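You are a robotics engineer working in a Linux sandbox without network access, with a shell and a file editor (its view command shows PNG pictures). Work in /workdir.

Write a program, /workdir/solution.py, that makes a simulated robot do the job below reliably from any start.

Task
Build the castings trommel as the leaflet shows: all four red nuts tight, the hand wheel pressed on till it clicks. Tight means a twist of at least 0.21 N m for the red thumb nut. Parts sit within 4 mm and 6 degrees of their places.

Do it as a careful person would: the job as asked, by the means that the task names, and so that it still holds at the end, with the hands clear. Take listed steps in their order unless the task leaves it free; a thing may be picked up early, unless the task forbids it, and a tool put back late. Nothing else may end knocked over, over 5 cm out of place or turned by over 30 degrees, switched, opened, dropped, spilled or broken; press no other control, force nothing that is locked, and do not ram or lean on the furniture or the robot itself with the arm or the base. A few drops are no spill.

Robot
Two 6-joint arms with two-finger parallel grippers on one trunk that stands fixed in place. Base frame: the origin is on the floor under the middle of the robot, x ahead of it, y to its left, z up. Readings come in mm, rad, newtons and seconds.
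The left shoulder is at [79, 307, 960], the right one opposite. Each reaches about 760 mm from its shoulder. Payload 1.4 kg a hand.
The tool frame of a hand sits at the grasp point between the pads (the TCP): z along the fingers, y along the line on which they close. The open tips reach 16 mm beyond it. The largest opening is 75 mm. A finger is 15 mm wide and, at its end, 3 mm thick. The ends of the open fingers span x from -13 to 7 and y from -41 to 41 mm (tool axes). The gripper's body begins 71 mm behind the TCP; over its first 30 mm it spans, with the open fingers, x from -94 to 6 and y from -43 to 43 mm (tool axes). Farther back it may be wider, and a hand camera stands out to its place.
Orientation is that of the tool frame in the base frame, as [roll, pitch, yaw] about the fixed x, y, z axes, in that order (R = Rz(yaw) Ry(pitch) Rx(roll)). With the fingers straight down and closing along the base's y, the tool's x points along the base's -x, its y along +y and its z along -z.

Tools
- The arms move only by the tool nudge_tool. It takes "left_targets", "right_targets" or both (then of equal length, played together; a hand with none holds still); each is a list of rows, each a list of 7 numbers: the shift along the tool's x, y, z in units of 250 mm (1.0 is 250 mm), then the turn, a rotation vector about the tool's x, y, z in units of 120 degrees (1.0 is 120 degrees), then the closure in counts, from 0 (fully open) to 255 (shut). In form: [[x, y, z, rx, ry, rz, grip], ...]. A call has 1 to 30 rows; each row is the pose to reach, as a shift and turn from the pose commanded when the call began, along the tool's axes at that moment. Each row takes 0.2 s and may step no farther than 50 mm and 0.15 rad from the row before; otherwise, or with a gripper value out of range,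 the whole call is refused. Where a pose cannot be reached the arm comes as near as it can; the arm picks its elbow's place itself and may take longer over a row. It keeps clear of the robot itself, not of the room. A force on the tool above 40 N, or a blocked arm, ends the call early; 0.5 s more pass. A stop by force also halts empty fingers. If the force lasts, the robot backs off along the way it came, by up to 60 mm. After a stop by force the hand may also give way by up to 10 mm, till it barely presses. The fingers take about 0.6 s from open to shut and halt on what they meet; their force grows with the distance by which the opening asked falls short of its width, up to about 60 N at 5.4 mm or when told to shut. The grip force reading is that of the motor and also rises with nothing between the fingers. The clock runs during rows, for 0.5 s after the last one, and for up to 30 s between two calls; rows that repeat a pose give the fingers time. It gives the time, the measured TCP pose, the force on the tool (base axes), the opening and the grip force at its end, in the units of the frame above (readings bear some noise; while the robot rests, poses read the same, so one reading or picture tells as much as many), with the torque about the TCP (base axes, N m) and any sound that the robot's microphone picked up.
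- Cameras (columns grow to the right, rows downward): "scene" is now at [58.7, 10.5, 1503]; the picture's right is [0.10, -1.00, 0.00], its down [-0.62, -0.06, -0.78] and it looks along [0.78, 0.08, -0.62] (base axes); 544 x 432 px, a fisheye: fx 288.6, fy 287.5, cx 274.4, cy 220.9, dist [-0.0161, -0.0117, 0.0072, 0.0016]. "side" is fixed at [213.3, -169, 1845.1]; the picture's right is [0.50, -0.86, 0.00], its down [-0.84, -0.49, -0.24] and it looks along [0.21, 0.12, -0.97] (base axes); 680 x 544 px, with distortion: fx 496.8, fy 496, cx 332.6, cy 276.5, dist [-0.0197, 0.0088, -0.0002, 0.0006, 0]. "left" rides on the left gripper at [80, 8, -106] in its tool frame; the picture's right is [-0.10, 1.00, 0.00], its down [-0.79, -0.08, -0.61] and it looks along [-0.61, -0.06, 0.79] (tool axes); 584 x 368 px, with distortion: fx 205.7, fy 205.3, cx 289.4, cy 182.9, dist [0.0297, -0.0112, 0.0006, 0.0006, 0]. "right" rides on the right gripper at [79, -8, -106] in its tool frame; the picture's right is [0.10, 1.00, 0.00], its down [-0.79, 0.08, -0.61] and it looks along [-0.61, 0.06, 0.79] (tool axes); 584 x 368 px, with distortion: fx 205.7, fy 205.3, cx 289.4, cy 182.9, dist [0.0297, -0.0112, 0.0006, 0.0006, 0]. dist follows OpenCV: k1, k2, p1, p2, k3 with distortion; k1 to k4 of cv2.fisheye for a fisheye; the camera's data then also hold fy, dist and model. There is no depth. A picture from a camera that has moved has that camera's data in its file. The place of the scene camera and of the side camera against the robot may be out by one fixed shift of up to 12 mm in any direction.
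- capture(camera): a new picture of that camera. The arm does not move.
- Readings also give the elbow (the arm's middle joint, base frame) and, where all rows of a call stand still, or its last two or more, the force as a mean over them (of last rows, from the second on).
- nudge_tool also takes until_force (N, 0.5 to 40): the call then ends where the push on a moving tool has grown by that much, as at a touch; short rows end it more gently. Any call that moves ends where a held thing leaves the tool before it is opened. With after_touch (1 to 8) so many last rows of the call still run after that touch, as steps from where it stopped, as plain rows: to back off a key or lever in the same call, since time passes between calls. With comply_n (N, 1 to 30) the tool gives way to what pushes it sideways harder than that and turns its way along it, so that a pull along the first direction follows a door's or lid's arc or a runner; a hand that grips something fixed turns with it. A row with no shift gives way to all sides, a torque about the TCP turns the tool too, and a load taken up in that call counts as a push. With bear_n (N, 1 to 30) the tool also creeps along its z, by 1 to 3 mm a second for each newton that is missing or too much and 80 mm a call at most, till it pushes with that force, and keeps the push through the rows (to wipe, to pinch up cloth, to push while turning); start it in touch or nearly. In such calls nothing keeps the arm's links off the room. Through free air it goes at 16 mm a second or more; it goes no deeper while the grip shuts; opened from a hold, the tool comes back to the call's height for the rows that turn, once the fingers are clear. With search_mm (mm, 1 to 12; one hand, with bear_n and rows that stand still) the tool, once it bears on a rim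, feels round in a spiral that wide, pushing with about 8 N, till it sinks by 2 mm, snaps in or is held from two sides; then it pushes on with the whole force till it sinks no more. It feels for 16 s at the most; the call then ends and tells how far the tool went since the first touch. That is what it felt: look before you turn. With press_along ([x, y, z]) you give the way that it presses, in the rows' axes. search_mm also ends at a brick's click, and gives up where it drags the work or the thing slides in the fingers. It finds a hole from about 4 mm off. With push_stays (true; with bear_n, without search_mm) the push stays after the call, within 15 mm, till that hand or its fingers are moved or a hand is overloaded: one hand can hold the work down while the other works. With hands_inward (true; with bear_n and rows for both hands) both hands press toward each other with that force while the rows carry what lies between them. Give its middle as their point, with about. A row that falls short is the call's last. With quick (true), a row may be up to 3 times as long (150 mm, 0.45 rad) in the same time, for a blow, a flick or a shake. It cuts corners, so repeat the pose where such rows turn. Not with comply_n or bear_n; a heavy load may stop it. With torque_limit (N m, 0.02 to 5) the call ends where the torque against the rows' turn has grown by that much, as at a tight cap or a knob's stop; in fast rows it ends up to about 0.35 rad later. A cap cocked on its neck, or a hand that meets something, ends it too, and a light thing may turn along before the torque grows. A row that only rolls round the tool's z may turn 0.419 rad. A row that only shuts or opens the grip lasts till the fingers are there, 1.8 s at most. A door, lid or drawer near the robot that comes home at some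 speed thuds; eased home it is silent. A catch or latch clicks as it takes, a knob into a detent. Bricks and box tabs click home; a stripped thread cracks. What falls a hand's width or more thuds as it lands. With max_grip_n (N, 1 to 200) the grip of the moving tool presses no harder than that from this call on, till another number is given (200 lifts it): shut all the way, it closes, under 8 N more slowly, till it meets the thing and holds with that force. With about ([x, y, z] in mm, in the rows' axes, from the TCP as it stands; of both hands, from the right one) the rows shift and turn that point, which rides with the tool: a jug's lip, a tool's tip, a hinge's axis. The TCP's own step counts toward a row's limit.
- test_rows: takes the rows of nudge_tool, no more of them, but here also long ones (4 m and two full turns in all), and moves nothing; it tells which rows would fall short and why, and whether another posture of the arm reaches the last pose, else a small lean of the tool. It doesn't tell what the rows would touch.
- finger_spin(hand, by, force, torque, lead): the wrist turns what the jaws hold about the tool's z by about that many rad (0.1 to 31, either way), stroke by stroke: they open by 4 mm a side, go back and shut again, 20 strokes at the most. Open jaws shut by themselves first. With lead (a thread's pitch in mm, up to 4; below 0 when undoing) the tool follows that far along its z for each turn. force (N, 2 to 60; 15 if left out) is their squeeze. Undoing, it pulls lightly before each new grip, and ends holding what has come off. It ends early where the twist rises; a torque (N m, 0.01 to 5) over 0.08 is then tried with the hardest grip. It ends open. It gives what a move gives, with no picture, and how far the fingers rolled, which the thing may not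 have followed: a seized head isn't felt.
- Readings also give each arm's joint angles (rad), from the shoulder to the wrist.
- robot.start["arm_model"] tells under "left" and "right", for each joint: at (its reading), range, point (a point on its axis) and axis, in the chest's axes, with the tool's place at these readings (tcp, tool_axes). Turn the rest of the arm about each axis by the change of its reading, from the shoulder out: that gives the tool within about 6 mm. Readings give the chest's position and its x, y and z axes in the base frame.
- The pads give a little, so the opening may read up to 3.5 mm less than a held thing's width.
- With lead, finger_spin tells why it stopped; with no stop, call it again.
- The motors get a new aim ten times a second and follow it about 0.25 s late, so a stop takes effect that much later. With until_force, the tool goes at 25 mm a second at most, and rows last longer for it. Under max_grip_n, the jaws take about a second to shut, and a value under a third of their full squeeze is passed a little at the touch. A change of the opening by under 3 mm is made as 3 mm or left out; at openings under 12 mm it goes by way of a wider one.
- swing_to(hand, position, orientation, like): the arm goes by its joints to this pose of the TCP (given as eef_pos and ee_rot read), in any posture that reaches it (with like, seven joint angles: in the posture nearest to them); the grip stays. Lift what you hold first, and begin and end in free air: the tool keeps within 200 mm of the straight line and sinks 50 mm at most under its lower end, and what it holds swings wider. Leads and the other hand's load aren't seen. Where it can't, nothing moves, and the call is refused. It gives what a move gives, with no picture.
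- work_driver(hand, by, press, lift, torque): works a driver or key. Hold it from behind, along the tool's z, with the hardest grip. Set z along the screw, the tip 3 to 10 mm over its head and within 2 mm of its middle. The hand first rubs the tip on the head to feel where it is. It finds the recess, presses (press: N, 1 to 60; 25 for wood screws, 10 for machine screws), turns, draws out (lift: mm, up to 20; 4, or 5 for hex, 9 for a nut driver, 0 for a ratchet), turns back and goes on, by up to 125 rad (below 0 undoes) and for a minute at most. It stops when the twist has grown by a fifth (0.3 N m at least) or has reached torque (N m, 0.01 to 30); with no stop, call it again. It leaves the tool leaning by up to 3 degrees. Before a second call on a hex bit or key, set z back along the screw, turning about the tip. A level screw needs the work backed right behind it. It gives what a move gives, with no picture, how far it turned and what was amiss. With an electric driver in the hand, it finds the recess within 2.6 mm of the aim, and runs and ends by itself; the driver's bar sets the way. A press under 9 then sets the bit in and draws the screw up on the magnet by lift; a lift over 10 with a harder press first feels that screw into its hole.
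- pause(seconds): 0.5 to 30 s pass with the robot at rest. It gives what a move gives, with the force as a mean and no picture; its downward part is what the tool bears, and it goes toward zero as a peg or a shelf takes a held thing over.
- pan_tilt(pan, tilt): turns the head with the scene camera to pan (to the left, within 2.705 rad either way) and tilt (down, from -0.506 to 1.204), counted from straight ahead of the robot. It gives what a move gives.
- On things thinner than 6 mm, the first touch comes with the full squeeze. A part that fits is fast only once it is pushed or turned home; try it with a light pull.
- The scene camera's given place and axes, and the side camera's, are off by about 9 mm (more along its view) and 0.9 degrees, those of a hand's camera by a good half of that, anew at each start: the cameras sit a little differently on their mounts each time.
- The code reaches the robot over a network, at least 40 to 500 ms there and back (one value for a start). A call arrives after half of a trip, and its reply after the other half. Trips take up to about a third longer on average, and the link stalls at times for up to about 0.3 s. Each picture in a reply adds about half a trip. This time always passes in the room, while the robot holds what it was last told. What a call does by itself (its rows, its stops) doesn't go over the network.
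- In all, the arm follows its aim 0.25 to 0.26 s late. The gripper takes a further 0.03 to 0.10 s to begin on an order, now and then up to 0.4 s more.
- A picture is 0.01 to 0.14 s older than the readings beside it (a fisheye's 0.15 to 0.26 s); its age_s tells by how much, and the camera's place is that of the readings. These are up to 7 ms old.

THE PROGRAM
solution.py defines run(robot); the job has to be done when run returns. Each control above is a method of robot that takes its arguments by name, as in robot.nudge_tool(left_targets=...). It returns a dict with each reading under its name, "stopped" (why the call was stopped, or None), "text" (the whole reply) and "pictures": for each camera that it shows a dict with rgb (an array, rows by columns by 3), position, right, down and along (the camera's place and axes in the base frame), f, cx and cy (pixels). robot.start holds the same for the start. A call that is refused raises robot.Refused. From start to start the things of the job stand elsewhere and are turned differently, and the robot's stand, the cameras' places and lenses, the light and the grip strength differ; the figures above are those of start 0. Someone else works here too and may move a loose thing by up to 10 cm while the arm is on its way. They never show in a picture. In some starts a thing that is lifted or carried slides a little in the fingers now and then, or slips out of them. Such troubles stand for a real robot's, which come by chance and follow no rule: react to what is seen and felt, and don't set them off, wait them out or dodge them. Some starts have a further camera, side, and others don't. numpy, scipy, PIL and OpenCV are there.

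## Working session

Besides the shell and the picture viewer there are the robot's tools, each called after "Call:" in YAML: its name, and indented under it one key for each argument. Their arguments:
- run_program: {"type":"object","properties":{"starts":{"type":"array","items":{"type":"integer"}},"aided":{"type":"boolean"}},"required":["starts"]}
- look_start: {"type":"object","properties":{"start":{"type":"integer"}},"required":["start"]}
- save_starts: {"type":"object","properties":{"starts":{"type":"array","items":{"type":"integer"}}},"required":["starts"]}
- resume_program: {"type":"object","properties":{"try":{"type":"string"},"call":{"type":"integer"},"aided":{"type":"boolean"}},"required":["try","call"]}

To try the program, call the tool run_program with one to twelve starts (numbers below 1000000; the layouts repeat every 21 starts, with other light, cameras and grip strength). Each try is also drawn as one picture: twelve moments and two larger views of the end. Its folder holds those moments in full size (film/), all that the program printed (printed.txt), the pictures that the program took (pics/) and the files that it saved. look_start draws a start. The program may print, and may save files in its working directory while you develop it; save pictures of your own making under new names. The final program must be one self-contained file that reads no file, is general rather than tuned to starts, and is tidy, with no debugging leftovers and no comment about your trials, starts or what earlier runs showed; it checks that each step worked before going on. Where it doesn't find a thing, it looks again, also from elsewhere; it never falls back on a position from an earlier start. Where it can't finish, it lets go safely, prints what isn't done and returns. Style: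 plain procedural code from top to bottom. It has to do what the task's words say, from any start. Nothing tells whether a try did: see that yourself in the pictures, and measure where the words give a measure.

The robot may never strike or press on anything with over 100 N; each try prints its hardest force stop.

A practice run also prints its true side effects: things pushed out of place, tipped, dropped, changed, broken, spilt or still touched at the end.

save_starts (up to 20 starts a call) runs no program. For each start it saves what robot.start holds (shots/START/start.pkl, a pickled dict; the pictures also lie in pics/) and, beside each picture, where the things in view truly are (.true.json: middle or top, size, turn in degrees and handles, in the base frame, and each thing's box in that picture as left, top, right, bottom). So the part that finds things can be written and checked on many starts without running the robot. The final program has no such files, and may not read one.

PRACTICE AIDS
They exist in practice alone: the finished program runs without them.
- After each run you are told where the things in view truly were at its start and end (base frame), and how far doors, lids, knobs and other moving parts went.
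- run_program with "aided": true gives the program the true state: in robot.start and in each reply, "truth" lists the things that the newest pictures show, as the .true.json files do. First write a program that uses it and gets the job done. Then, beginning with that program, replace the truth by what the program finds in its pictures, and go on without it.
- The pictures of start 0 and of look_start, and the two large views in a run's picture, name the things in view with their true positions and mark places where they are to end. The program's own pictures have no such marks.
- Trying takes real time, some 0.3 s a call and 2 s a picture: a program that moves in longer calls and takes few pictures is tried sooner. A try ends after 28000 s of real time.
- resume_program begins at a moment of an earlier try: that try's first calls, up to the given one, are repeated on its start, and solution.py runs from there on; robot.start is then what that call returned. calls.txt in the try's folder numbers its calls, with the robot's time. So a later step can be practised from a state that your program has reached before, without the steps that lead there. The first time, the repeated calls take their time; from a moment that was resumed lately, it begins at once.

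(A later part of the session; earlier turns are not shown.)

```bash
cd /workdir && cat src/f_find.py src/i_look.py
```

```text
# ---------------------------------------------------------------- finding a thing anywhere on the table

HUES = ('grey', 'wood', 'beech', 'yellow', 'orange', 'red', 'green', 'blue')
RANDOM = np.random.default_rng(0)
GROUND = dict(T=np.eye(4), on=None)


def ground_under(points):
    height = np.full(np.shape(points)[:-1], TABLE)
    for thing in things_of(*LANDMARKS):
        if thing['found']:
            half, top = ((152, 92), 14) if thing['kind'] == 'bed' else ((142, 170), BOARD)
            height[(np.abs(apply(inv(thing['T']), points)[..., :2]) < half).all(-1)] = TABLE + top
    return height


def hue_of(chroma):
    misses = []
    for name in HUES:
        c = np.float32(PAINTS[name][1:])
        share = np.clip(chroma @ c / (c @ c), *((0.8, 1.3) if name in ('wood', 'beech') else (0.6, 2)))
        misses.append(norm(chroma - share[..., None] * c))
    return np.argmin(misses, 0).astype(np.uint8)


def blot(view, mask, things):
    for thing in things:
        points = apply(thing['T'], thing['shape']['corners'])
        if apply(inv(view['T']), points)[:, 2].min() > 5:
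            cv2.fillConvexPoly(mask, cv2.convexHull(pixels(view, points).clip(-3000, 3000).astype(np.int32)), 0)
    return mask


def keep_view(view):
    """Keeps the view for later searches, with the hue of each pixel and the pixels that the hand leaves free."""
    camera, tone = view['camera'], tones(view['rgb'])
    view.update(T=camera['T'], slopes={}, from_bed=inv(the('bed')['T']) @ camera['T'])
    view['free'] = blot(view, np.ones(tone.shape[:2], np.uint8), [t for t in scene_of(camera) if t.get('mask')])
    view['free'][230:] *= not camera['hand']
    spots = np.mgrid[250:600:8, -450:600:8, TABLE + 5:TABLE + 6].reshape(3, -1).T
    uv = pixels(view, spots)
    u, v = uv[in_picture(view, uv)].astype(int).T
    chroma = tone[v, u, 1:][view['free'][v, u] > 0]
    chroma, white = np.r_[chroma, chroma - PAINTS['wood'][1:]], np.array([0.08, 0.13])
    for width in (0.06, 0.04, 0.02):
        weight = np.exp(-0.5 * (norm(chroma - white) / width) ** 2)
        white = (weight @ chroma + white) / (weight.sum() + 1)
    view['hue'] = hue_of(tone[..., 1:] - np.float32(white))
    WORLD['views'] = WORLD['views'][-8:] + [view]


def clues(view):
    """Maps of where the view is unexplained, dark or rich in edges, and of the edges' directions at three blurs."""
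    tone = cv2.GaussianBlur(tones(view['rgb']), (0, 0), 0.7)
    du, dv = cv2.Sobel(tone, -1, 1, 0), cv2.Sobel(tone, -1, 0, 1)
    grain = np.stack([(du * du - dv * dv).sum(-1), 2 * (du * dv).sum(-1)], -1) / ((du * du + dv * dv).sum(-1)[..., None] + 0.55 ** 2)
    lines = np.zeros_like(grain)
    for thing in things_of('table', *LANDMARKS):
        if thing['found']:
            edge = outline(view, thing, [thing], 3000)
            for uv, (a, b) in zip(edge['uv'], edge['normal']):
                ends = np.rint([uv + (4 * b, -4 * a), uv - (4 * b, -4 * a)]).astype(int).tolist()
                cv2.line(lines, *ends, (a * a - b * b, 2 * a * b), 6)
    grain *= 1 - 0.95 * np.clip((unit(grain) * lines).sum(-1, keepdims=True), 0, 1) ** 2
    free = cv2.erode(blot(view, view['free'].copy(), [t for t in known() if t['kind'] == 'leaflet']), np.ones((9, 9), np.uint8))
    free = blot(view, free, [t for t in known() if t['kind'] not in LANDMARKS + ('table',)])
    free = cv2.erode(free, np.ones((3, 3), np.uint8), borderValue=0).astype(np.float32)
    around = cv2.GaussianBlur(tone[..., 0] * free, (0, 0), 25) / (cv2.GaussianBlur(free, (0, 0), 25) + 1e-6)
    grains = [cv2.GaussianBlur(grain * free[..., None], (0, 0), blur) for blur in (1.8, 1.2, 0.6)]
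    return dict(view=view, free=free, dark=np.clip((around - tone[..., 0]) * 2, 0, 1),
                grains=[1.3 * g / (norm(g)[..., None] + 0.6) for g in grains],
                busy=np.clip(7 * cv2.GaussianBlur(norm(grain) ** 2 * free, (0, 0), 2.5 if view['fisheye'] else 4), 0, 1))


def likeness(clue, paint):
    hue, hues = hue_of(np.float32(paint[1:])), clue['view']['hue']
    like = (hues == hue).astype(np.float32)
    if paint[0] < -1:
        like = np.maximum(0.4 * like * clue['busy'], clue['dark'] * (hues <= 1))
    elif hue == 0:
        like = like * np.sqrt(clue['busy']) * (1 - clue['dark']) if paint[0] > 0 else (like + np.float32(0.8) * (hues == 1)) * clue['busy']
    return cv2.GaussianBlur(like, (0, 0), 1.2)


def pattern(shape, rest):
    """The thing as it rests on the ground about its middle, with edge and face points that mostly show from above."""
    rng = np.random.default_rng(0)
    T = at(*-apply(rest, shape['centre'])[:2], -apply(rest, shape['points'])[:, 2].min()) @ rest
    thing, shown, spots = dict(shape=shape, T=T), np.zeros(len(shape['points'])), []
    points = apply(T, shape['points'])
    for eye in apply(rz(np.arange(6) * PI / 3 + 0.3), (500, 0, 800)):
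        to_eye = apply(inv(T), eye) - shape['points']
        on = np.flatnonzero(shape['sharp'] | ((to_eye * shape['n1']).sum(1) * (to_eye * shape['n2']).sum(1) < 0))
        shown[on] += cast([thing], eye, unit(points[on] - eye))[0] > norm(points[on] - eye) - 0.8
        rays = unit(centre_of(thing) + rng.uniform(-1, 1, (300, 3)) * shape['radius'] - eye)
        depth, owner, paint = cast([thing], eye, rays)
        spots.append(np.c_[eye + depth[:, None] * rays, paint][owner == 0])
    some, spots = rng.choice(len(points), 90, replace=False, p=shown ** 2 / (shown ** 2).sum()), rng.permutation(np.concatenate(spots))[:45]
    paints, which = np.unique(spots[:, 3:], axis=0, return_inverse=True)
    return dict(T=T, foot=rng.permutation(points[points[:, 2] < 1.5])[:30], points=points[some], ahead=apply(T, shape['points'] + shape['along'])[some], spots=spots[:, :3], paints=paints,
                which=which.ravel())


def rested(tries, foot):
    """The poses of a thing with this foot at each x, y and yaw: level, or leaning on the edge of a board."""
    T = at(*tries[:, :2].T, TABLE) @ rz(tries[:, 2])
    T[:, 2, 3] = ground_under(T[:, :3, 3])
    for board in things_of('left_board', 'right_board'):
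        if board['found'] and norm(foot).max() < 140:
            middle, points = apply(inv(board['T']), T[:, :3, 3]), apply(inv(board['T']) @ T, foot)
            axis = (np.abs(middle[:, :2]) - (142, 170)).argmax(1)
            out = np.eye(3)[axis] * np.sign(middle)
            far = (points * out[:, None]).sum(-1).max(1)
            leans = (T[:, 2, 3] == TABLE) & (np.abs(points[..., :2]) < (141, 169)).all(-1).any(1)
            slope = leans * BOARD / np.maximum(far - np.where(axis, 170, 142), 20)
            T[:, :3, :3] = Rotation.from_rotvec(np.cross(Z, out @ board['T'][:3, :3].T) * slope[:, None]).as_matrix() @ T[:, :3, :3]
            T[:, 2, 3] += slope * (far - (middle * out).sum(1))
    return T


def rate(poses, form, maps, level, edges, spots):
    """How well the colours and edges in all the views bear out each pose."""
    sums = np.zeros((4, len(poses)))
    for clue, likes in maps:
        view = clue['view']
        size = view['focal'][0] / norm(poses[:, :3, 3] - view['T'][:3, 3])
        seen = np.flatnonzero(in_picture(view, pixels(view, poses[:, :3, 3]), -10) & (view['fisheye'] | (size > 0.33)))
        for k in np.array_split(seen, len(seen) // 1000 + 1)[:len(seen)]:
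            uv, weight = pixels(view, apply(poses[k], form['spots'][:spots])), np.minimum(size[k], 1)
            free = sample(clue['free'], uv)
            like = sum(sample(image, uv) * (form['which'][:spots] == n) for n, image in enumerate(likes))
            sums[:2, k] += weight * [(like * free).mean(1), free.mean(1)]
            if edges:
                uv = pixels(view, apply(poses[k], form['points'][:edges]))
                a, b = np.moveaxis(pixels(view, apply(poses[k], form['ahead'][:edges])) - uv, -1, 0)
                grain, free = sample(clue['grains'][level], uv), sample(clue['free'], uv)
                agree = (grain[..., 0] * (b * b - a * a) - grain[..., 1] * 2 * a * b) / (a * a + b * b + 1e-3)
                sums[2:, k] += weight * [(agree * free).mean(1), free.mean(1)]
    return sums[0] / (sums[1] + 0.1) * (sums[2] / (sums[3] + 0.1) + 0.1)


def candidates(kind, rest, all_clues, near, within, count=4):
    """The likeliest poses of such a thing, within some x, y and yaw of a place, with their rates."""
    form = pattern(SHAPES[kind], rest)
    maps, size = [(clue, [likeness(clue, paint) for paint in form['paints']]) for clue in all_clues], SHAPES[kind]['radius']
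    tries = near + RANDOM.uniform(-1, 1, (int(within[0] * within[1] / 12) + 300, 3)) * within
    many = min(5000 if kind in ('stand', 'hopper', 'white_pan') else 2000, 3 * len(tries))
    for number, spots, jitter in ((3 * many, 12, 1.5), (many, 24, 4 / size)):
        colour = rate(rested(tries, form['foot'][:1]), form, maps, 0, 0, spots) ** 4 + 1e-12
        tries = tries[RANDOM.choice(len(tries), number, p=colour / colour.sum())]
        tries += RANDOM.normal(size=(number, 3)) * [4, 4, jitter * within[2] / PI]
    for level, keep, width in ((0, many // 100 + 10, 1), (0, 16, 0.6), (1, 9, 0.4), (2, 6, 0.2), (2, count, 0)):
        poses = rested(tries, form['foot'])
        score, best = rate(poses, form, maps, level, *((45, 20) if width == 1 else (90, 45))), []
        for _ in range(keep):
            best.append((score.max(), score.argmax()))
            apart = wrap(tries - tries[score.argmax()], np.array([1e5, 1e5, PERIODS.get(kind, 2 * PI)]))
            score[norm(apart * [1, 1, 0.6 * size]) < 8 + size / 8] -= 1
        tries = tries[[k for _, k in best]]
        tries = np.r_[tries, (tries + RANDOM.normal(size=(35, keep, 3)) * [4, 4, 7 / size] * (1 + size / 150) * width).reshape(-1, 3)]
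    return [(score, poses[k] @ form['T']) for score, k in best]


def examine(shape, T, C, views):
    """Refines a pose in the three views that show it best. Returns the pose, its covariance and how well it fits."""
    def worth(view):
        uv = pixels(view, apply(T, shape['points'][::7]))
        return (sample(view['free'], uv[None])[0] * in_picture(view, uv)).mean() * view['focal'][0] / norm(view['T'][:3, 3] - T[:3, 3])
    scores = []
    for view in sorted(views, key=worth)[:-4:-1]:
        thing = dict(shape=shape, T=T)
        fit = match(view, [thing], known() + [thing], centre_of(thing), C + spread(1, 1, 1, 0.5, 0.5, 0.5), count=2, most=200)
        gain = C @ inv(np.eye(6) + fit['info'] @ (C + spread(1, 1, 1, 1, 1, 1)))
        T, C = twist(gain @ fit['pull'], fit['centre']) @ T, C - gain @ fit['info'] @ C
        scores.append((fit['score'], worth(view) + 1e-6))
    return T, (C + C.T) / 2, np.average([s for s, _ in scores], weights=[w for _, w in scores])


def level_out(thing):
    """A thing that stands about upright on one level stands exactly so."""
    T, points = thing['T'], thing['shape']['points']
    foot = apply(T, points[points[:, 2] < 0.1])
    heights = ground_under(np.concatenate([foot + 4 * way for way in (X, -X, Y, -Y)]))
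    if np.ptp(heights) == 0 and T[2, 2] > np.cos(6 * DEG + 2 / thing['shape']['radius']) and abs(T[2, 3] - heights[0]) < 4:
        info = np.diag([0.3, 0.3 * DEG, 0.3 * DEG] ** np.full(3, -2.0))
        learn(sway(thing, T[:3, 3])[2:5], info, info @ np.r_[heights[0] - T[2, 3], np.cross(T[:3, 2], Z)[:2]], np.zeros((3, 3)))


def overlaps(thing, T):
    others = [other for other in obstacles(thing)[:-1] if other['shape']['radius'] < 150]
    return thing['shape']['radius'] < 150 and (gaps(apply(T, skin_of(thing)), 0.0, others) < -0.5).mean() > 0.08


def find(thing, all_clues, near, within, least=0.16):
    """Searches the views for the thing, upright first and then lying. Tells whether it was found."""
    kind, shape, views = thing['kind'], thing['shape'], [clue['view'] for clue in all_clues]
    thing['found'], best = False, (least, None, None)
    thing['results'] = []
    C = spread(2.5, 2.5, 2, 4, 4, 4) if shape['radius'] < 150 else spread(4, 4, 0.1, 0.05, 0.05, 2)
    for rest in [np.eye(4)] + OTHER_RESTS.get(kind, []) + [np.eye(4)]:
        found = candidates(kind, rest, all_clues, near, within)
        for score, T in found:
            if score > 0.65 * found[0][0] and score > 2.5 * best[0] ** 2 and best[0] < 0.3 and not overlaps(thing, T):
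                T, left, fit = examine(shape, T, C, views)
                best = max(best, (np.sqrt(score) * fit, T, left), key=lambda r: r[0])
                thing['results'].append((np.sqrt(score) * fit, score, fit))
        if best[0] > 0.21:
            break
    for view in views:
        view['slopes'] = {}
    if best[1] is not None:
        suppose(thing, best[1], best[2] + C / 4, GROUND)
        if kind not in LANDMARKS + ('leaflet', 'roller'):
            level_out(thing)
        for clue in all_clues:
            blot(clue['view'], clue['free'], [thing] * (kind not in LANDMARKS))
    return thing['found']


def find_table(view):
    """The table's front edge is the strongest step from dark to bright along the rows ahead of the robot."""
    spots = np.mgrid[140:400:2, -400:500:20, TABLE:TABLE + 1][..., 0].transpose(1, 2, 0)
    rows = tones(sample(view['rgb'], pixels(view, spots)))[..., 0]
    suppose(the('table'), at(spots[2 + np.median(rows[4:] - rows[:-4], 1).argmax(), 0, 0], 0, TABLE), spread(25, 0.1, 0.1, 0.01, 0.01, 3), GROUND)


def find_landmarks(view):
    """Finds the table, the bed, the two boards and the leaflet in the head's view."""
    keep_view(view)
    find_table(view)
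    measure(view, things_of('table'), 0.05, rough=8)
    front = the('table')['T'][0, 3]
    seen = [clues(view)]
    if not find(the('bed'), seen, (front + 250, 50, 0), (200, 400, PI), 0.1):
        return False
    y = the('bed')['T'][1, 3]
    find(the('left_board'), seen, (front + 200, y + 350, -PI / 2), (100, 200, 0.2), 0.07)
    find(the('right_board'), seen, (front + 200, y - 350, -PI / 2), (100, 200, 0.2), 0.07)
    find(the('leaflet'), seen, (front + 420, y, 0), (120, 300, 0.3), 0.07)
    return all(thing['found'] for thing in things_of(*LANDMARKS))


# ---------------------------------------------------------------- looking

KIT = ['drum', 'orange_pan', 'black_pan', 'wheel', 'brush'] + ['roller'] * 4 + ['nut'] * 4 + ['post'] * 2 + ['white_pan', 'hopper', 'stand', 'stand']
NUDGED = spread(2, 2, 1, 2, 2, 3)


def look(camera, target=None):
    """Takes a picture and learns how the camera sits from the fingers and the landmarks, or the one by the target. Returns the view."""
    picture, hand = call('capture', camera=camera['name'])['pictures'][camera['name']], camera['hand']
    view = dict(make_view(picture, camera['name']), camera=camera, T=camera['T'])
    if hand and not hand['holds'] and hand['width'] > 30 and hand['looks'] < 7:
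        measure(view, hand['parts'][:2], 0.5, rough=3)
        hand['looks'] += 1
    marks = [thing for thing in things_of(*LANDMARKS) if in_picture(view, pixels(view, apply(thing['T'], skin_of(thing)))).mean() > 0.15
             and not (hand and norm(centre_of(thing) - camera['T'][:3, 3]) > 560)]
    if marks and min(np.trace(doubt(thing, camera)[:3, :3]) for thing in marks) > 4 ** 2:
        measure(view, marks, 0.25, rough=8)
    if target and ground_under(centre_of(target)) > TABLE + BOARD:
        marks = things_of('bed')
    for thing in marks[::-1]:
        measure(view, [thing], 0.3, rough=1.5 if thing['kind'] == 'bed' else 3)
    return view


def look_from_above(hand, bearing, reach, tilt=0.0, roll=0.0):
    q = plain_joints(hand, at(*hand['shoulder']) @ rz(bearing) @ at(reach, 0, 45) @ ry(PI - tilt) @ rz(roll))
    travel(hand, np.clip(q, LOWEST + 0.05, HIGHEST - 0.05), 75.0)
    keep_view(look(hand['camera']))


def survey(hand):
    """Looks at the bed and at the hand's own side of the table from several places."""
    side, to_bed = hand['side'], the('bed')['T'][:3, 3] - hand['shoulder']
    park(other_hand(hand))
    for place in ((np.arctan2(to_bed[1], to_bed[0]), 350), (0, 450, 0.26, 0.5 * side), (0.55 * side, 380, 0.1, -0.4 * side), (0.15 * side, 250)):
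        look_from_above(hand, *place)


def fresh_clues():
    for view in WORLD['views']:
        view['T'] = the('bed')['T'] @ view['from_bed'] if view['camera']['hand'] else view['camera']['T']
    return [clues(view) for view in WORLD['views']]


def find_in_holder(thing):
    """Looks for a roller in the cradles, or a post on the pegs."""
    holders = dict(roller=[the('left_board')['T'] @ at(*p, 29) @ ry(PI / 2) for p in CRADLES],
                   post=[the('right_board')['T'] @ at(*p, BOARD) for p in POST_PEGS])
    for T in holders.get(thing['kind'], []):
        if all(norm(other['T'][:3, 3] - T[:3, 3]) > 15 for other in known()):
            T, C, fit = examine(thing['shape'], T, spread(2, 2, 1, 2, 2, 2), WORLD['views'])
            if fit > 0.28:
                suppose(thing, T, C + spread(1, 1, 1, 1, 1, 1), the('bed'))
                return True
    return False


def take_stock():
    """Finds the bed and all the parts."""
    for hand in WORLD['hands']:
        hand.update(aim=plain_pose(hand, hand['q']), looks=0)
        follow(hand, spaced(hand, [hand['q'], np.r_[hand['q'][0], PARKED[1:]], PARKED * [hand['side'], 1, 1, 1, 1, 1]], 40))
    call('pan_tilt', pan=0.1, tilt=1.05)
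    call('pause', seconds=0.5)
    view = make_view(call('capture', camera='scene')['pictures']['scene'], 'scene')
    WORLD['head'] = view['camera'] = add_camera('scene', view['given'], spread(7, 7, 10, 0.6, 0.6, 0.6))
    if not find_landmarks(view):
        raise RuntimeError('the bed and the two boards were not found')
    for thing in things_of(*LANDMARKS):
        measure(view, [thing], 0.25, rough=2)
    for hand in WORLD['hands'][::-1]:
        survey(hand)
    all_clues, front = fresh_clues(), the('table')['T'][0, 3]
    for thing in WORLD['things']:
        if not (thing['found'] or find_in_holder(thing)):
            board = the('left_board' if thing['kind'] in ('drum', 'hopper', 'stand', 'roller') else 'right_board')
            find(thing, all_clues, (front + 250, board['T'][1, 3], 0), (250, 300, PI))


def find_again(thing):
    """Searches new pictures for a thing that is not where it was."""
    thing['found'], WORLD['views'], front = False, [], the('table')['T'][0, 3]
    for hand in WORLD['hands']:
        park(hand)
    keep_view(look(WORLD['head']))
    areas = [(np.r_[thing['T'][:2, 3], 0], (130, 130, PI))] * thing['T'][:2, 3].any().item() + [((front + 260, 50, 0), (260, 680, PI))]
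    for hand in [None] + sorted(WORLD['hands'], key=lambda hand: -hand['side'] * thing['T'][1, 3]):
        if hand:
            survey(hand)
        all_clues = fresh_clues()
        if find_in_holder(thing) or any(find(thing, all_clues, *area) for area in areas):
            return
    raise RuntimeError('the ' + thing['kind'] + ' was not found')
```

```bash
cd /workdir && cat src/g_move.py src/h_plan.py
```

```text
# ---------------------------------------------------------------- keeping clear

FINGER_BALLS = np.array([(x, r, z, r) for z, x0, r, n in ((14.5, -8, 1.5, 3), (9, -12, 1.8, 4), (3, -16, 2.2, 4), (-4, -21, 2.6, 4),
                                                         (-12, -28, 3.3, 5), (-21, -37, 4.7, 5), (-32, -50, 7, 5), (-44, -70, 10, 5))
                         for x in np.linspace(x0 + r, 7.5 - r, n)] + [(x, 12, -60, 14) for x in np.linspace(-86, -4, 5)])
HAND_BALLS = np.array([(x, y, -80, 19) for x in np.linspace(-84, -9, 4) for y in (-28, 0, 28)]
                      + [(-44, 0, -120, 35), (-44, 0, -165, 35), (15, 0, -117, 14), (38, 0, -117, 14), (60, 0, -117, 15), (87, 0, -116, 23)])
LINK_BALLS = [(4, (-65, 0, 0), 40), (3, (-45, 0, 35), 40), (3, (0, 0, 0), 48), (2, (-60, 0, 180), 38), (2, (-60, 0, 110), 38),
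              (2, (-20, 0, 20), 65), (1, (0, 0, 170), 42), (1, (0, 0, 90), 42), (1, (0, 0, 0), 62)]
RADII = np.r_[FINGER_BALLS[:, 3], FINGER_BALLS[:, 3], HAND_BALLS[:, 3], [r for _, _, r in LINK_BALLS]]
ROOM = dict(T=np.eye(4), shape=make_shape([('grey', box(-120, 180, -435, 435, 796, 868)), ('grey', box(-90, 45, -80, 80, 0, 1500)),
                                           ('grey', rod(76, 860, 965, at(60, 300))), ('grey', rod(76, 860, 965, at(60, -300))),
                                           ('grey', box(0, 1200, 800, 900, 0, 1500)), ('grey', box(0, 1200, -900, -720, 0, 1500))], 500))


def gaps(points, radii, things, far=40.0):
    """For each ball its distance from the nearest of the things, up to far."""
    flat, r = points.reshape(-1, 3).astype(np.float32), np.broadcast_to(radii, points.shape[:-1]).ravel()
    gap, low, high = np.full(len(flat), far), flat.min(0, initial=1e4), flat.max(0, initial=-1e4)
    for thing in things:
        shape, centre = thing['shape'], centre_of(thing)
        if norm(np.clip(centre, low, high) - centre) < shape['radius'] + far + 65:
            local = apply(inv(thing['T']).astype(np.float32), flat)
            x, y, z = (np.abs(local - np.float32(shape['centre'])) - np.float32(shape['half'])).T
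            near = np.flatnonzero(np.maximum(np.maximum(x, y), z) - r < gap)
            for k in np.array_split(near, len(near) // 4000 + 1)[:len(near)]:
                d = np.maximum.reduceat(local[k] @ np.float32(shape['planes'][:, :3].T) - np.float32(shape['walls']), shape['first'], 1)
                gap[k] = np.minimum(gap[k], np.maximum(d[:, 0::2], -d[:, 1::2]).min(1) - r[k])
    return gap.reshape(points.shape[:-1])


def balls_of(hand, q, opening):
    """The centres of balls that fill the fingers, the hand and the arm, for each row of joint angles."""
    base, tool = frame_errors(hand)
    frames = links(hand, q + joint_errors(q) @ hand['errors'][6:16])
    T, finger = base @ frames[-1] @ tool, FINGER_BALLS[:, :3] + np.multiply.outer(opening, Y)[..., None, :] / 2
    arm = np.stack([apply(base @ frames[k], p) for k, p, _ in LINK_BALLS], 1)
    return np.concatenate([apply(T, finger), apply(T, finger * [1, -1, 1]), apply(T, HAND_BALLS[:, :3]), arm], 1)


def obstacles(*but):
    return [thing for thing in known() if not thing['hand'] and not any(thing is other for other in but)] + [ROOM]


def skin_of(thing):
    points = thing['shape']['points']
    return points[::len(points) // 150 + 1]


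def clearance(hand, q, opening, things, carried=None, alone=False):
    """For each row of joint angles, how far the arm and what it carries stay from things, itself and the other arm."""
    balls = balls_of(hand, q, opening)
    gap, big = gaps(balls[:, :-3], RADII[:-3], things).min(1), np.r_[1, 41, np.flatnonzero(RADII > 9)]
    pairs = [(big[:-9], balls[:, -3:], RADII[-3:])]
    if not alone:
        other = other_hand(hand)
        pairs.append((big, balls_of(other, other['q'][None], other['width'])[:, big], RADII[big]))
    for mine, theirs, radii in pairs:
        gap = np.minimum(gap, (norm(balls[:, mine, None] - theirs[:, None]) - RADII[mine, None] - radii).min((1, 2)))
    if carried:
        skin = apply(true_pose(hand, q) @ carried['local'], skin_of(carried))
        gap = np.minimum(gap, gaps(skin, 0.0, things).min(1))
        gap = np.minimum(gap, (norm(skin[:, ::5, None] - balls[:, None, -6:]) - RADII[-6:]).min((1, 2)))
    return gap


def other_hand(hand):
    return WORLD['hands'][hand is WORLD['hands'][0]]


def joint_room(q):
    """How far the joints are from their limits, and the elbow from being straight."""
    return np.minimum(np.minimum(q - LOWEST, HIGHEST - q).min(-1), 0.5 * (q[..., 2] - ELBOW_BEND - 0.25))


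# ---------------------------------------------------------------- moving

SHUT = 0.0
PARKED = np.array([0.35, -0.3, 1.5, 1.2, 0, 0])
BACKLASH = np.array([5, 9, 9, 8, 5, 5]) / 1000
STIFFNESS = np.array([80, 80, 80, 10, 10, 10]) * 1000.0


def call(name, **arguments):
    reply = getattr(WORLD['robot'], name)(**arguments)
    if 't' in reply:
        note_readings(reply)
    return reply


def play(moves, **options):
    """Plays (hand, poses, openings) together, one row for each pose. Tells whether all the rows ran."""
    count = max(len(poses) for _, poses, _ in moves)
    for first in range(0, count, 30):
        targets = {}
        for hand, poses, openings in moves:
            k = np.arange(first, min(first + 30, count)).clip(0, len(poses) - 1)
            steps, openings = inv(hand['aim']) @ np.asarray(poses)[k], np.broadcast_to(openings, len(poses))[k]
            turns = Rotation.from_matrix(steps[:, :3, :3]).as_rotvec() / (120 * DEG)
            targets[hand['name'] + '_targets'] = np.c_[steps[:, :3, 3] / 250, turns, np.clip(255 - 3.4 * openings, 0, 255)].tolist()
            hand.update(aim=poses[k[-1]], opening=openings[-1])
        reply = call('nudge_tool', **targets, **options)
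        if reply['stopped'] or 'out of reach' in reply['text']:
            for hand, _, _ in moves:
                hand['aim'] = plain_pose(hand, hand['q'])
            return False
    return True


def rows_to(start, poses, stride=45.0):
    """The poses, with more put between them where they lie over a stride apart."""
    rows = []
    for A, B in zip([start] + list(poses), poses):
        d = twist_of(B @ inv(A), A[:3, 3])
        count = int(max(norm(d[:3]) / stride, norm(d[3:]) / 0.14)) + 1
        rows += [between(A, B, (k + 1) / count) for k in range(count)]
    return rows


def follow(hand, q, opening=None, stride=45.0, **options):
    rows = rows_to(hand['aim'], plain_pose(hand, np.clip(q, LOWEST + [0, 0, 0.3, 0, 0, 0], HIGHEST)), stride)
    done = play([(hand, rows, hand['opening'] if opening is None else opening)], **options)
    if hand['holds'] and hand['opening'] == SHUT and hand['width'] < 0.5 * hand['grip'] - 1:
        lose(hand)
    return done


def lose(hand):
    thing = hand['holds']
    suppose(thing, thing['T'], spread(20, 20, 20, 20, 20, 20), GROUND)
    thing['found'], hand['holds'] = False, None
    raise RuntimeError('the ' + thing['kind'] + ' slipped out of the fingers')


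def set_fingers(hand, opening, **options):
    play([(hand, [hand['aim']] * 2, opening)], **options)


def spaced(hand, corners, stride, eased=False):
    """Joint angles along a broken line, about a stride apart for the hand."""
    dense = np.concatenate([np.linspace(a, b, 12) for a, b in zip(corners, corners[1:])])
    poses = plain_pose(hand, dense)
    turns = norm(np.diff(poses[:, :3, :3], axis=0).reshape(-1, 9)) / 2 ** 0.5
    way = np.r_[0, np.cumsum(np.maximum(norm(np.diff(poses[:, :3, 3], axis=0)), 320 * turns) + 1e-6)]
    steps = np.ones(int(way[-1] / stride) + 1)
    marks = np.cumsum(np.r_[0.35, 0.7, steps[2:], 0.65, 0.3, 0.1] if eased else np.r_[0, steps])
    return np.stack([np.interp(marks / marks[-1] * way[-1], way, column) for column in dense.T], 1)


def route(hand, goal, opening):
    """A clear broken line of joint angles to the goal: straight, or lifted and drawn in at either end."""
    lift, draw, things = np.array([0, -1, 0, 1, 0, 0]), np.array([0, -0.5, 1, -0.5, 0, 0]), obstacles()
    ends = np.array([hand['q'], goal])
    heights = true_pose(hand, ends)[:, 2, 3]
    detours = [np.zeros((2, 6))] + [np.outer(np.maximum(top - heights, 25) / 430, lift) + back * draw
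                                    for back in (0, 0.5) for top in (0, 860, 920, 980, 1050, 1130)]
    detours += [np.outer(RANDOM.uniform(0, 0.8, 2), lift) + np.outer(RANDOM.uniform(-0.3, 1, 2), draw) + RANDOM.normal(size=(2, 6)) * 0.15
                for _ in range(40)]
    best = (-np.inf, None)
    for detour in detours:
        corners = np.r_[ends[:1], np.clip(ends + detour, LOWEST + [0.02, 0.02, 0.5, 0.02, 0.02, 0.02], HIGHEST - 0.02), ends[1:]]
        q = spaced(hand, corners, 16)
        gap, count = clearance(hand, q, opening, things, hand['holds']), np.arange(len(q))
        due = np.minimum(np.minimum(gap[0] + 3 * count, gap[-1] + 3 * count[::-1]) - 1, 24)
        if gap.min() > min(gap[0], gap[-1], 8) - 2:
            best = max(best, ((gap - due).min(), corners), key=lambda option: option[0])
        if best[0] > -1:
            break
    if best[1] is None:
        raise RuntimeError('no clear way for the ' + hand['name'] + ' arm')
    return best[1]


def travel(hand, goal, opening=None):
    """Takes the arm to these joint angles along a clear way."""
    opening = hand['opening'] if opening is None else opening
    for _ in range(3):
        corners = route(hand, goal, max(opening, hand['width'] * bool(hand['holds'])))
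        if follow(hand, np.r_[spaced(hand, corners, 42, eased=True), [goal]], opening):
            return
    raise RuntimeError('the ' + hand['name'] + ' arm was stopped on its way')


def park(hand):
    goal = PARKED * [hand['side'], 1, 1, 1, 1, 1]
    if np.abs(hand['q'] - goal).max() > 0.1:
        travel(hand, goal)


def shifted(T, by):
    return at(*np.moveaxis(by, -1, 0)) @ T


def approach(hand, T, back, stride=9.0, free=True, force=None):
    """Brings the tool in a straight line from T + back to T, each joint coming from one side so that its lag is known."""
    count = int(norm(back) / stride) + 2
    left = np.r_[1, np.linspace(1, 0, count + 1)[:-1], 0.5 / count, 0.15 / count, 0]
    q = joints_for(hand, shifted(T, np.outer(left, back)))
    lag = BACKLASH * np.sign(q[-1] - q[-4] + 1e-9)
    q += np.outer(np.minimum(np.arange(len(q)).clip(1) * 1.1 - 2.6, 1), lag)
    if force is not None:
        q = np.r_[q, q[-1] + np.outer([0.3, 0.7, 1], force @ jacobian(hand, q[-1])[:3] / STIFFNESS)]
    if follow(hand, q, stride=20) and free and force is None:
        hand['aim'] = plain_pose(hand, hand['q'] + lag)


def leading(hand, poses, force=np.zeros(3)):
    """Joint angles to command, so that the tool goes through the poses against the joints' friction and presses with the force."""
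    q = joints_for(hand, np.array(poses))
    lag = np.clip(8 * np.diff(q, axis=0, prepend=[hand['q']]), -BACKLASH, BACKLASH)
    return q + lag + force @ jacobian(hand, q[-1])[:3] / STIFFNESS


def glide(hand, T, stride=10.0, force=np.zeros(3)):
    """Moves the tool in a straight line from where it is to T."""
    return follow(hand, leading(hand, rows_to(hand['T'], [between(hand['T'], T, 0.06), T], stride), force))


# ---------------------------------------------------------------- choosing grasps

DOWN, ACROSS = ry(PI), rz(PI / 2) @ ry(PI)
TILTS = np.arange(-30, 61, 10)


def pinches(frames, width, depth, tilts=TILTS, flips=(0, PI), gap=7.0, cost=0.0, most=16.0, aside=0.0):
    """Grasps that close along each frame's y and come along its z, tilted about y, with the tips at most depth beyond it."""
    return [dict(G=F @ rz(flip) @ ry(-a) @ at(aside, 0, reach - 16), width=width, gap=min(gap, (75 - width) / 2),
                 cost=cost + 0.5 * (a - 0.25) ** 2)
            for F in frames for flip in flips for a in np.multiply(tilts, DEG)
            for reach in [np.clip((depth - 7.5 * abs(np.sin(a)) - aside * np.sin(a)) / max(np.cos(a), 0.1), 2, most)]]


def pan_grasps(half):
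    return (pinches([at(0, y, 27) @ ACROSS for y in (-8, 0, 8)], 2 * half, 9, flips=[0])
            + pinches([at(half - 0.9, y, 27) @ ACROSS for y in (-8, 0, 8)], 1.8, 11, cost=0.3)
            + pinches([at(x, 54.1, 27) @ DOWN for x in (-5, 0, 5)], 1.8, 11, cost=0.3))


GRASPS = dict(
    stand=pinches([at(0, 0, 10) @ ACROSS], 30, 4, flips=[0])
    + pinches([at(0, 42, 34) @ ACROSS], 30, 13, cost=3)
    + pinches([at(x, 42, 42) @ DOWN for x in (-8, 8)], 22, 14, np.arange(-40, 71, 10), cost=3.5, most=12),
    nut=pinches([at(0, 0, 11.5) @ ACROSS], 27.6, 7, np.arange(-10, 56, 5), flips=[0], gap=6),
    roller=pinches([at(-15) @ ry(PI / 2) @ rz(PI / 2)], 18, 6.3, flips=[0], gap=6),
    post=pinches([at(0, 0, 82) @ DOWN], 18, 20, np.arange(-20, 91, 10), flips=[0], most=12, aside=3),
    black_pan=pan_grasps(30), orange_pan=pan_grasps(30), white_pan=pan_grasps(20.5),
    brush=pinches([at(x, 9, 13) @ DOWN for x in (-3, 0, 3)], 22, 6.5),
    drum=pinches([at(51, 0, 90) @ ry(-PI / 2) @ rz(PI / 2)], 10, 3.5, np.arange(-20, 21, 10), gap=9),
    hopper=pinches([at(-8, 0, 112) @ DOWN], 56, 30, np.arange(-90, 91, 15), most=12, gap=9)
    + pinches([at(0, 0, 91) @ rz(a) @ at(24) @ DOWN for a in (PI / 2, -PI / 2)], 60, 30, np.arange(-135, 136, 15), most=12, cost=1.5)
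    + pinches([at(-4, 0, z) @ rz(a) @ DOWN for a in (0, PI / 2) for z in (20, 45)], 18, 30, np.arange(-150, 151, 15), most=8, cost=2),
    wheel=pinches([at(0, 0, 20) @ DOWN], 54.4, 12, np.arange(-30, 56, 5), flips=[0], gap=8, most=12))


def spins(count):
    return rz(np.arange(count) * 2 * PI / count)


ALIKE = dict(stand=spins(2), nut=spins(6), roller=np.r_[spins(36), spins(36) @ rx(PI)], post=spins(24), drum=spins(36), wheel=spins(24),
             black_pan=spins(2), orange_pan=spins(2), white_pan=spins(2), brush=spins(1), hopper=spins(1))


def way_back(tools, length=45.0):
    """The way by which open fingers leave a grasp: up and back, square to the line on which they close."""
    way, closing = Z - tools[..., :3, 2], tools[..., :3, 1]
    return length * unit(way - (way * closing).sum(-1, keepdims=True) * closing)


def strain(hand, tools):
    """A cost for each tool pose that grows near the joints' limits, and is endless beyond them."""
    room = joint_room(joints_for(hand, tools))
    return np.where(room > 0.04, 40 * np.maximum(0.3 - room, 0) ** 2, np.inf)


def tool_costs(hand, tools, openings, lift, things, limit=400):
    """A cost for each tool pose from its reach and its room, there, on the way back and when lifted."""
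    shape, tools = tools.shape[:-2], tools.reshape(-1, 4, 4)
    openings, back = np.broadcast_to(openings, shape).ravel(), way_back(tools)
    stations = np.array([shifted(tools, by + 0 * back) for by in (0, 0.3 * back, back, 0.5 * lift, lift)])
    costs = strain(hand, stations[::2]).max(0)
    costs[np.argsort(costs)[limit:]] = np.inf
    for k, station in enumerate(stations):
        alive = np.flatnonzero(costs < np.inf)
        if len(alive):
            gap = clearance(hand, joints_for(hand, station[alive]), openings[alive], things[:len(things) - (k > 2)], alone=True)
            costs[alive] += np.where(gap > 0.3, 0.06 * np.maximum((5, 6, 12, 6, 8)[k] - gap, 0) ** 2 / (1 + k), np.inf)
    return costs.reshape(shape)


def opening_for(grasp, slant):
    return min(grasp['width'] + 2 * grasp['gap'] + 20 * abs(slant), 75)


def pick_costs(hand, thing, T, grasps, slant=0.0):
    """Costs and tool poses for taking the thing at T: rows for its like turns, columns for the grasps."""
    tools = T @ ALIKE[thing['kind']][:, None] @ np.array([g['G'] for g in grasps]) @ at(z=9) @ rx(slant) @ at(z=-9)
    openings = [opening_for(g, slant) for g in grasps]
    costs = tool_costs(hand, tools, openings, 35 * Z, obstacles(thing) + [dict(shape=thing['shape'], T=T)])
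    return costs + [g['cost'] for g in grasps] + 12 * abs(slant), tools


def place_costs(hand, thing, goals, lift, grasps):
    """Costs for setting the thing down from goal + lift: rows for the goals, which look alike, columns for the grasps."""
    tools = goals[:, None] @ np.array([g['G'] for g in grasps])
    return tool_costs(hand, tools, [g['width'] + 4 for g in grasps], lift, obstacles(thing) + [ROOM])


def best_picks(hand, thing, slants):
    """For each grasp the cost and the tool pose of its best way to take the thing where it is."""
    options = [pick_costs(hand, thing, thing['T'], GRASPS[thing['kind']], slant) for slant in slants]
    costs, tools = (np.concatenate(part) for part in zip(*options))
    return costs.min(0), tools[costs.argmin(0), np.arange(costs.shape[1])]


def free_spots(thing, count):
    """Poses in which the thing could stand free on level ground: upright, or lying as it does now."""
    skin, front = skin_of(thing), the('table')['T'][0, 3]
    rests = [np.eye(4)] if thing['T'][2, 2] > 0.9 else [np.eye(4), pose(thing['T'])]
    rests = np.array([at(*-apply(R, thing['shape']['centre'])[:2], -apply(R, thing['shape']['points'])[:, 2].min()) @ R for R in rests])
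    x, y, yaw = RANDOM.uniform((front + 20, -450, -PI), (600, 550, PI), (count, 3)).T
    spots = at(x, y, ground_under(np.c_[x, y, 0 * x + TABLE])) @ rz(yaw) @ rests[np.arange(count) % len(rests)]
    points = apply(spots, skin[::3])
    level = np.ptp(ground_under(points + 5 * unit(points - points.mean(1, keepdims=True))), axis=1) == 0
    level &= points[..., 0].min(1) > front + 10
    spots, points = spots[level], points[level]
    points[..., 2] = np.maximum(points[..., 2], ground_under(points) + 9)
    on_bed = (np.abs(apply(inv(the('bed')['T']), points)[..., :2]) < (160, 100)).all(-1).any(1)
    return spots[(gaps(points, 0.0, obstacles(thing)).min(1) > 8) & ~on_bed]


def stopover(thing, picks, places):
    """The best (cost, hand, grasp number, spot) for setting the thing down where a hand can take it on to its place."""
    kind, spots = thing['kind'], free_spots(thing, 1500)[:300]
    grasps, turns = GRASPS[kind], ALIKE[kind][::max(len(ALIKE[kind]) // 12, 1)]
    legs = [[(hand, k, costs[k]) for hand, costs in zip(WORLD['hands'], leg) for k in [np.argsort(costs)[:min(14, (costs < np.inf).sum())]]
             if len(k)] for leg in (picks, places)]
    if not (legs[0] and legs[1] and len(spots)):
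        return np.inf, None, None, None
    rough = sum(np.min([(strain(hand, spots[:, None, None] @ turns[:, None] @ np.array([grasps[i]['G'] for i in k])) + costs).min((1, 2))
                        for hand, k, costs in leg], 0) for leg in legs)
    best = (np.inf, None, None, None)
    for n in np.argsort(rough)[:25]:
        if rough[n] < best[0] - 0.5:
            first, second = (min(((pick_costs(hand, thing, spots[n], [grasps[i] for i in k])[0].min(0) + costs, hand, k)
                                  for hand, k, costs in leg), key=lambda option: option[0].min()) for leg in legs)
            option = (first[0].min() + second[0].min(), first[1], first[2][first[0].argmin()], spots[n])
            best = min(best, option, key=lambda option: option[0])
    return best


def plan_transfer(thing, goals, lift):
    """Which hand takes the thing and how, and where it first sets it down if no grasp serves at both ends."""
    grasps, hands = GRASPS[thing['kind']], WORLD['hands']
    places = np.array([place_costs(hand, thing, goals, lift, grasps).min(0) for hand in hands])
    for slants in ([0], [0, 0.2, -0.2, 0.4, -0.4]):
        picks, tools = (np.array(part) for part in zip(*[best_picks(hand, thing, slants) for hand in hands]))
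        h, k = np.unravel_index((picks + places).argmin(), picks.shape)
        best = (picks[h, k] + places[h, k], hands[h], k, None)
        if best[0] < 4:
            break
    if best[0] > 6:
        cost, *rest = stopover(thing, picks, places)
        best = min(best, (cost + 4, *rest), key=lambda option: option[0])
    cost, hand, k, spot = best
    if cost == np.inf:
        raise RuntimeError('no grasp takes the ' + thing['kind'] + ' to its place')
    tool, like = inv(thing['T']) @ tools[int(hand is hands[1]), k], ALIKE[thing['kind']] @ grasps[k]['G']
    G = like[(like[:, :3, :3] * tool[:3, :3]).sum((1, 2)).argmax()]
    return dict(grasps[k], hand=hand, tool=tool, G=G, opening=opening_for(grasps[k], angle(G[:3, 1], tool[:3, 1])), spot=spot, total=cost, number=k)
```

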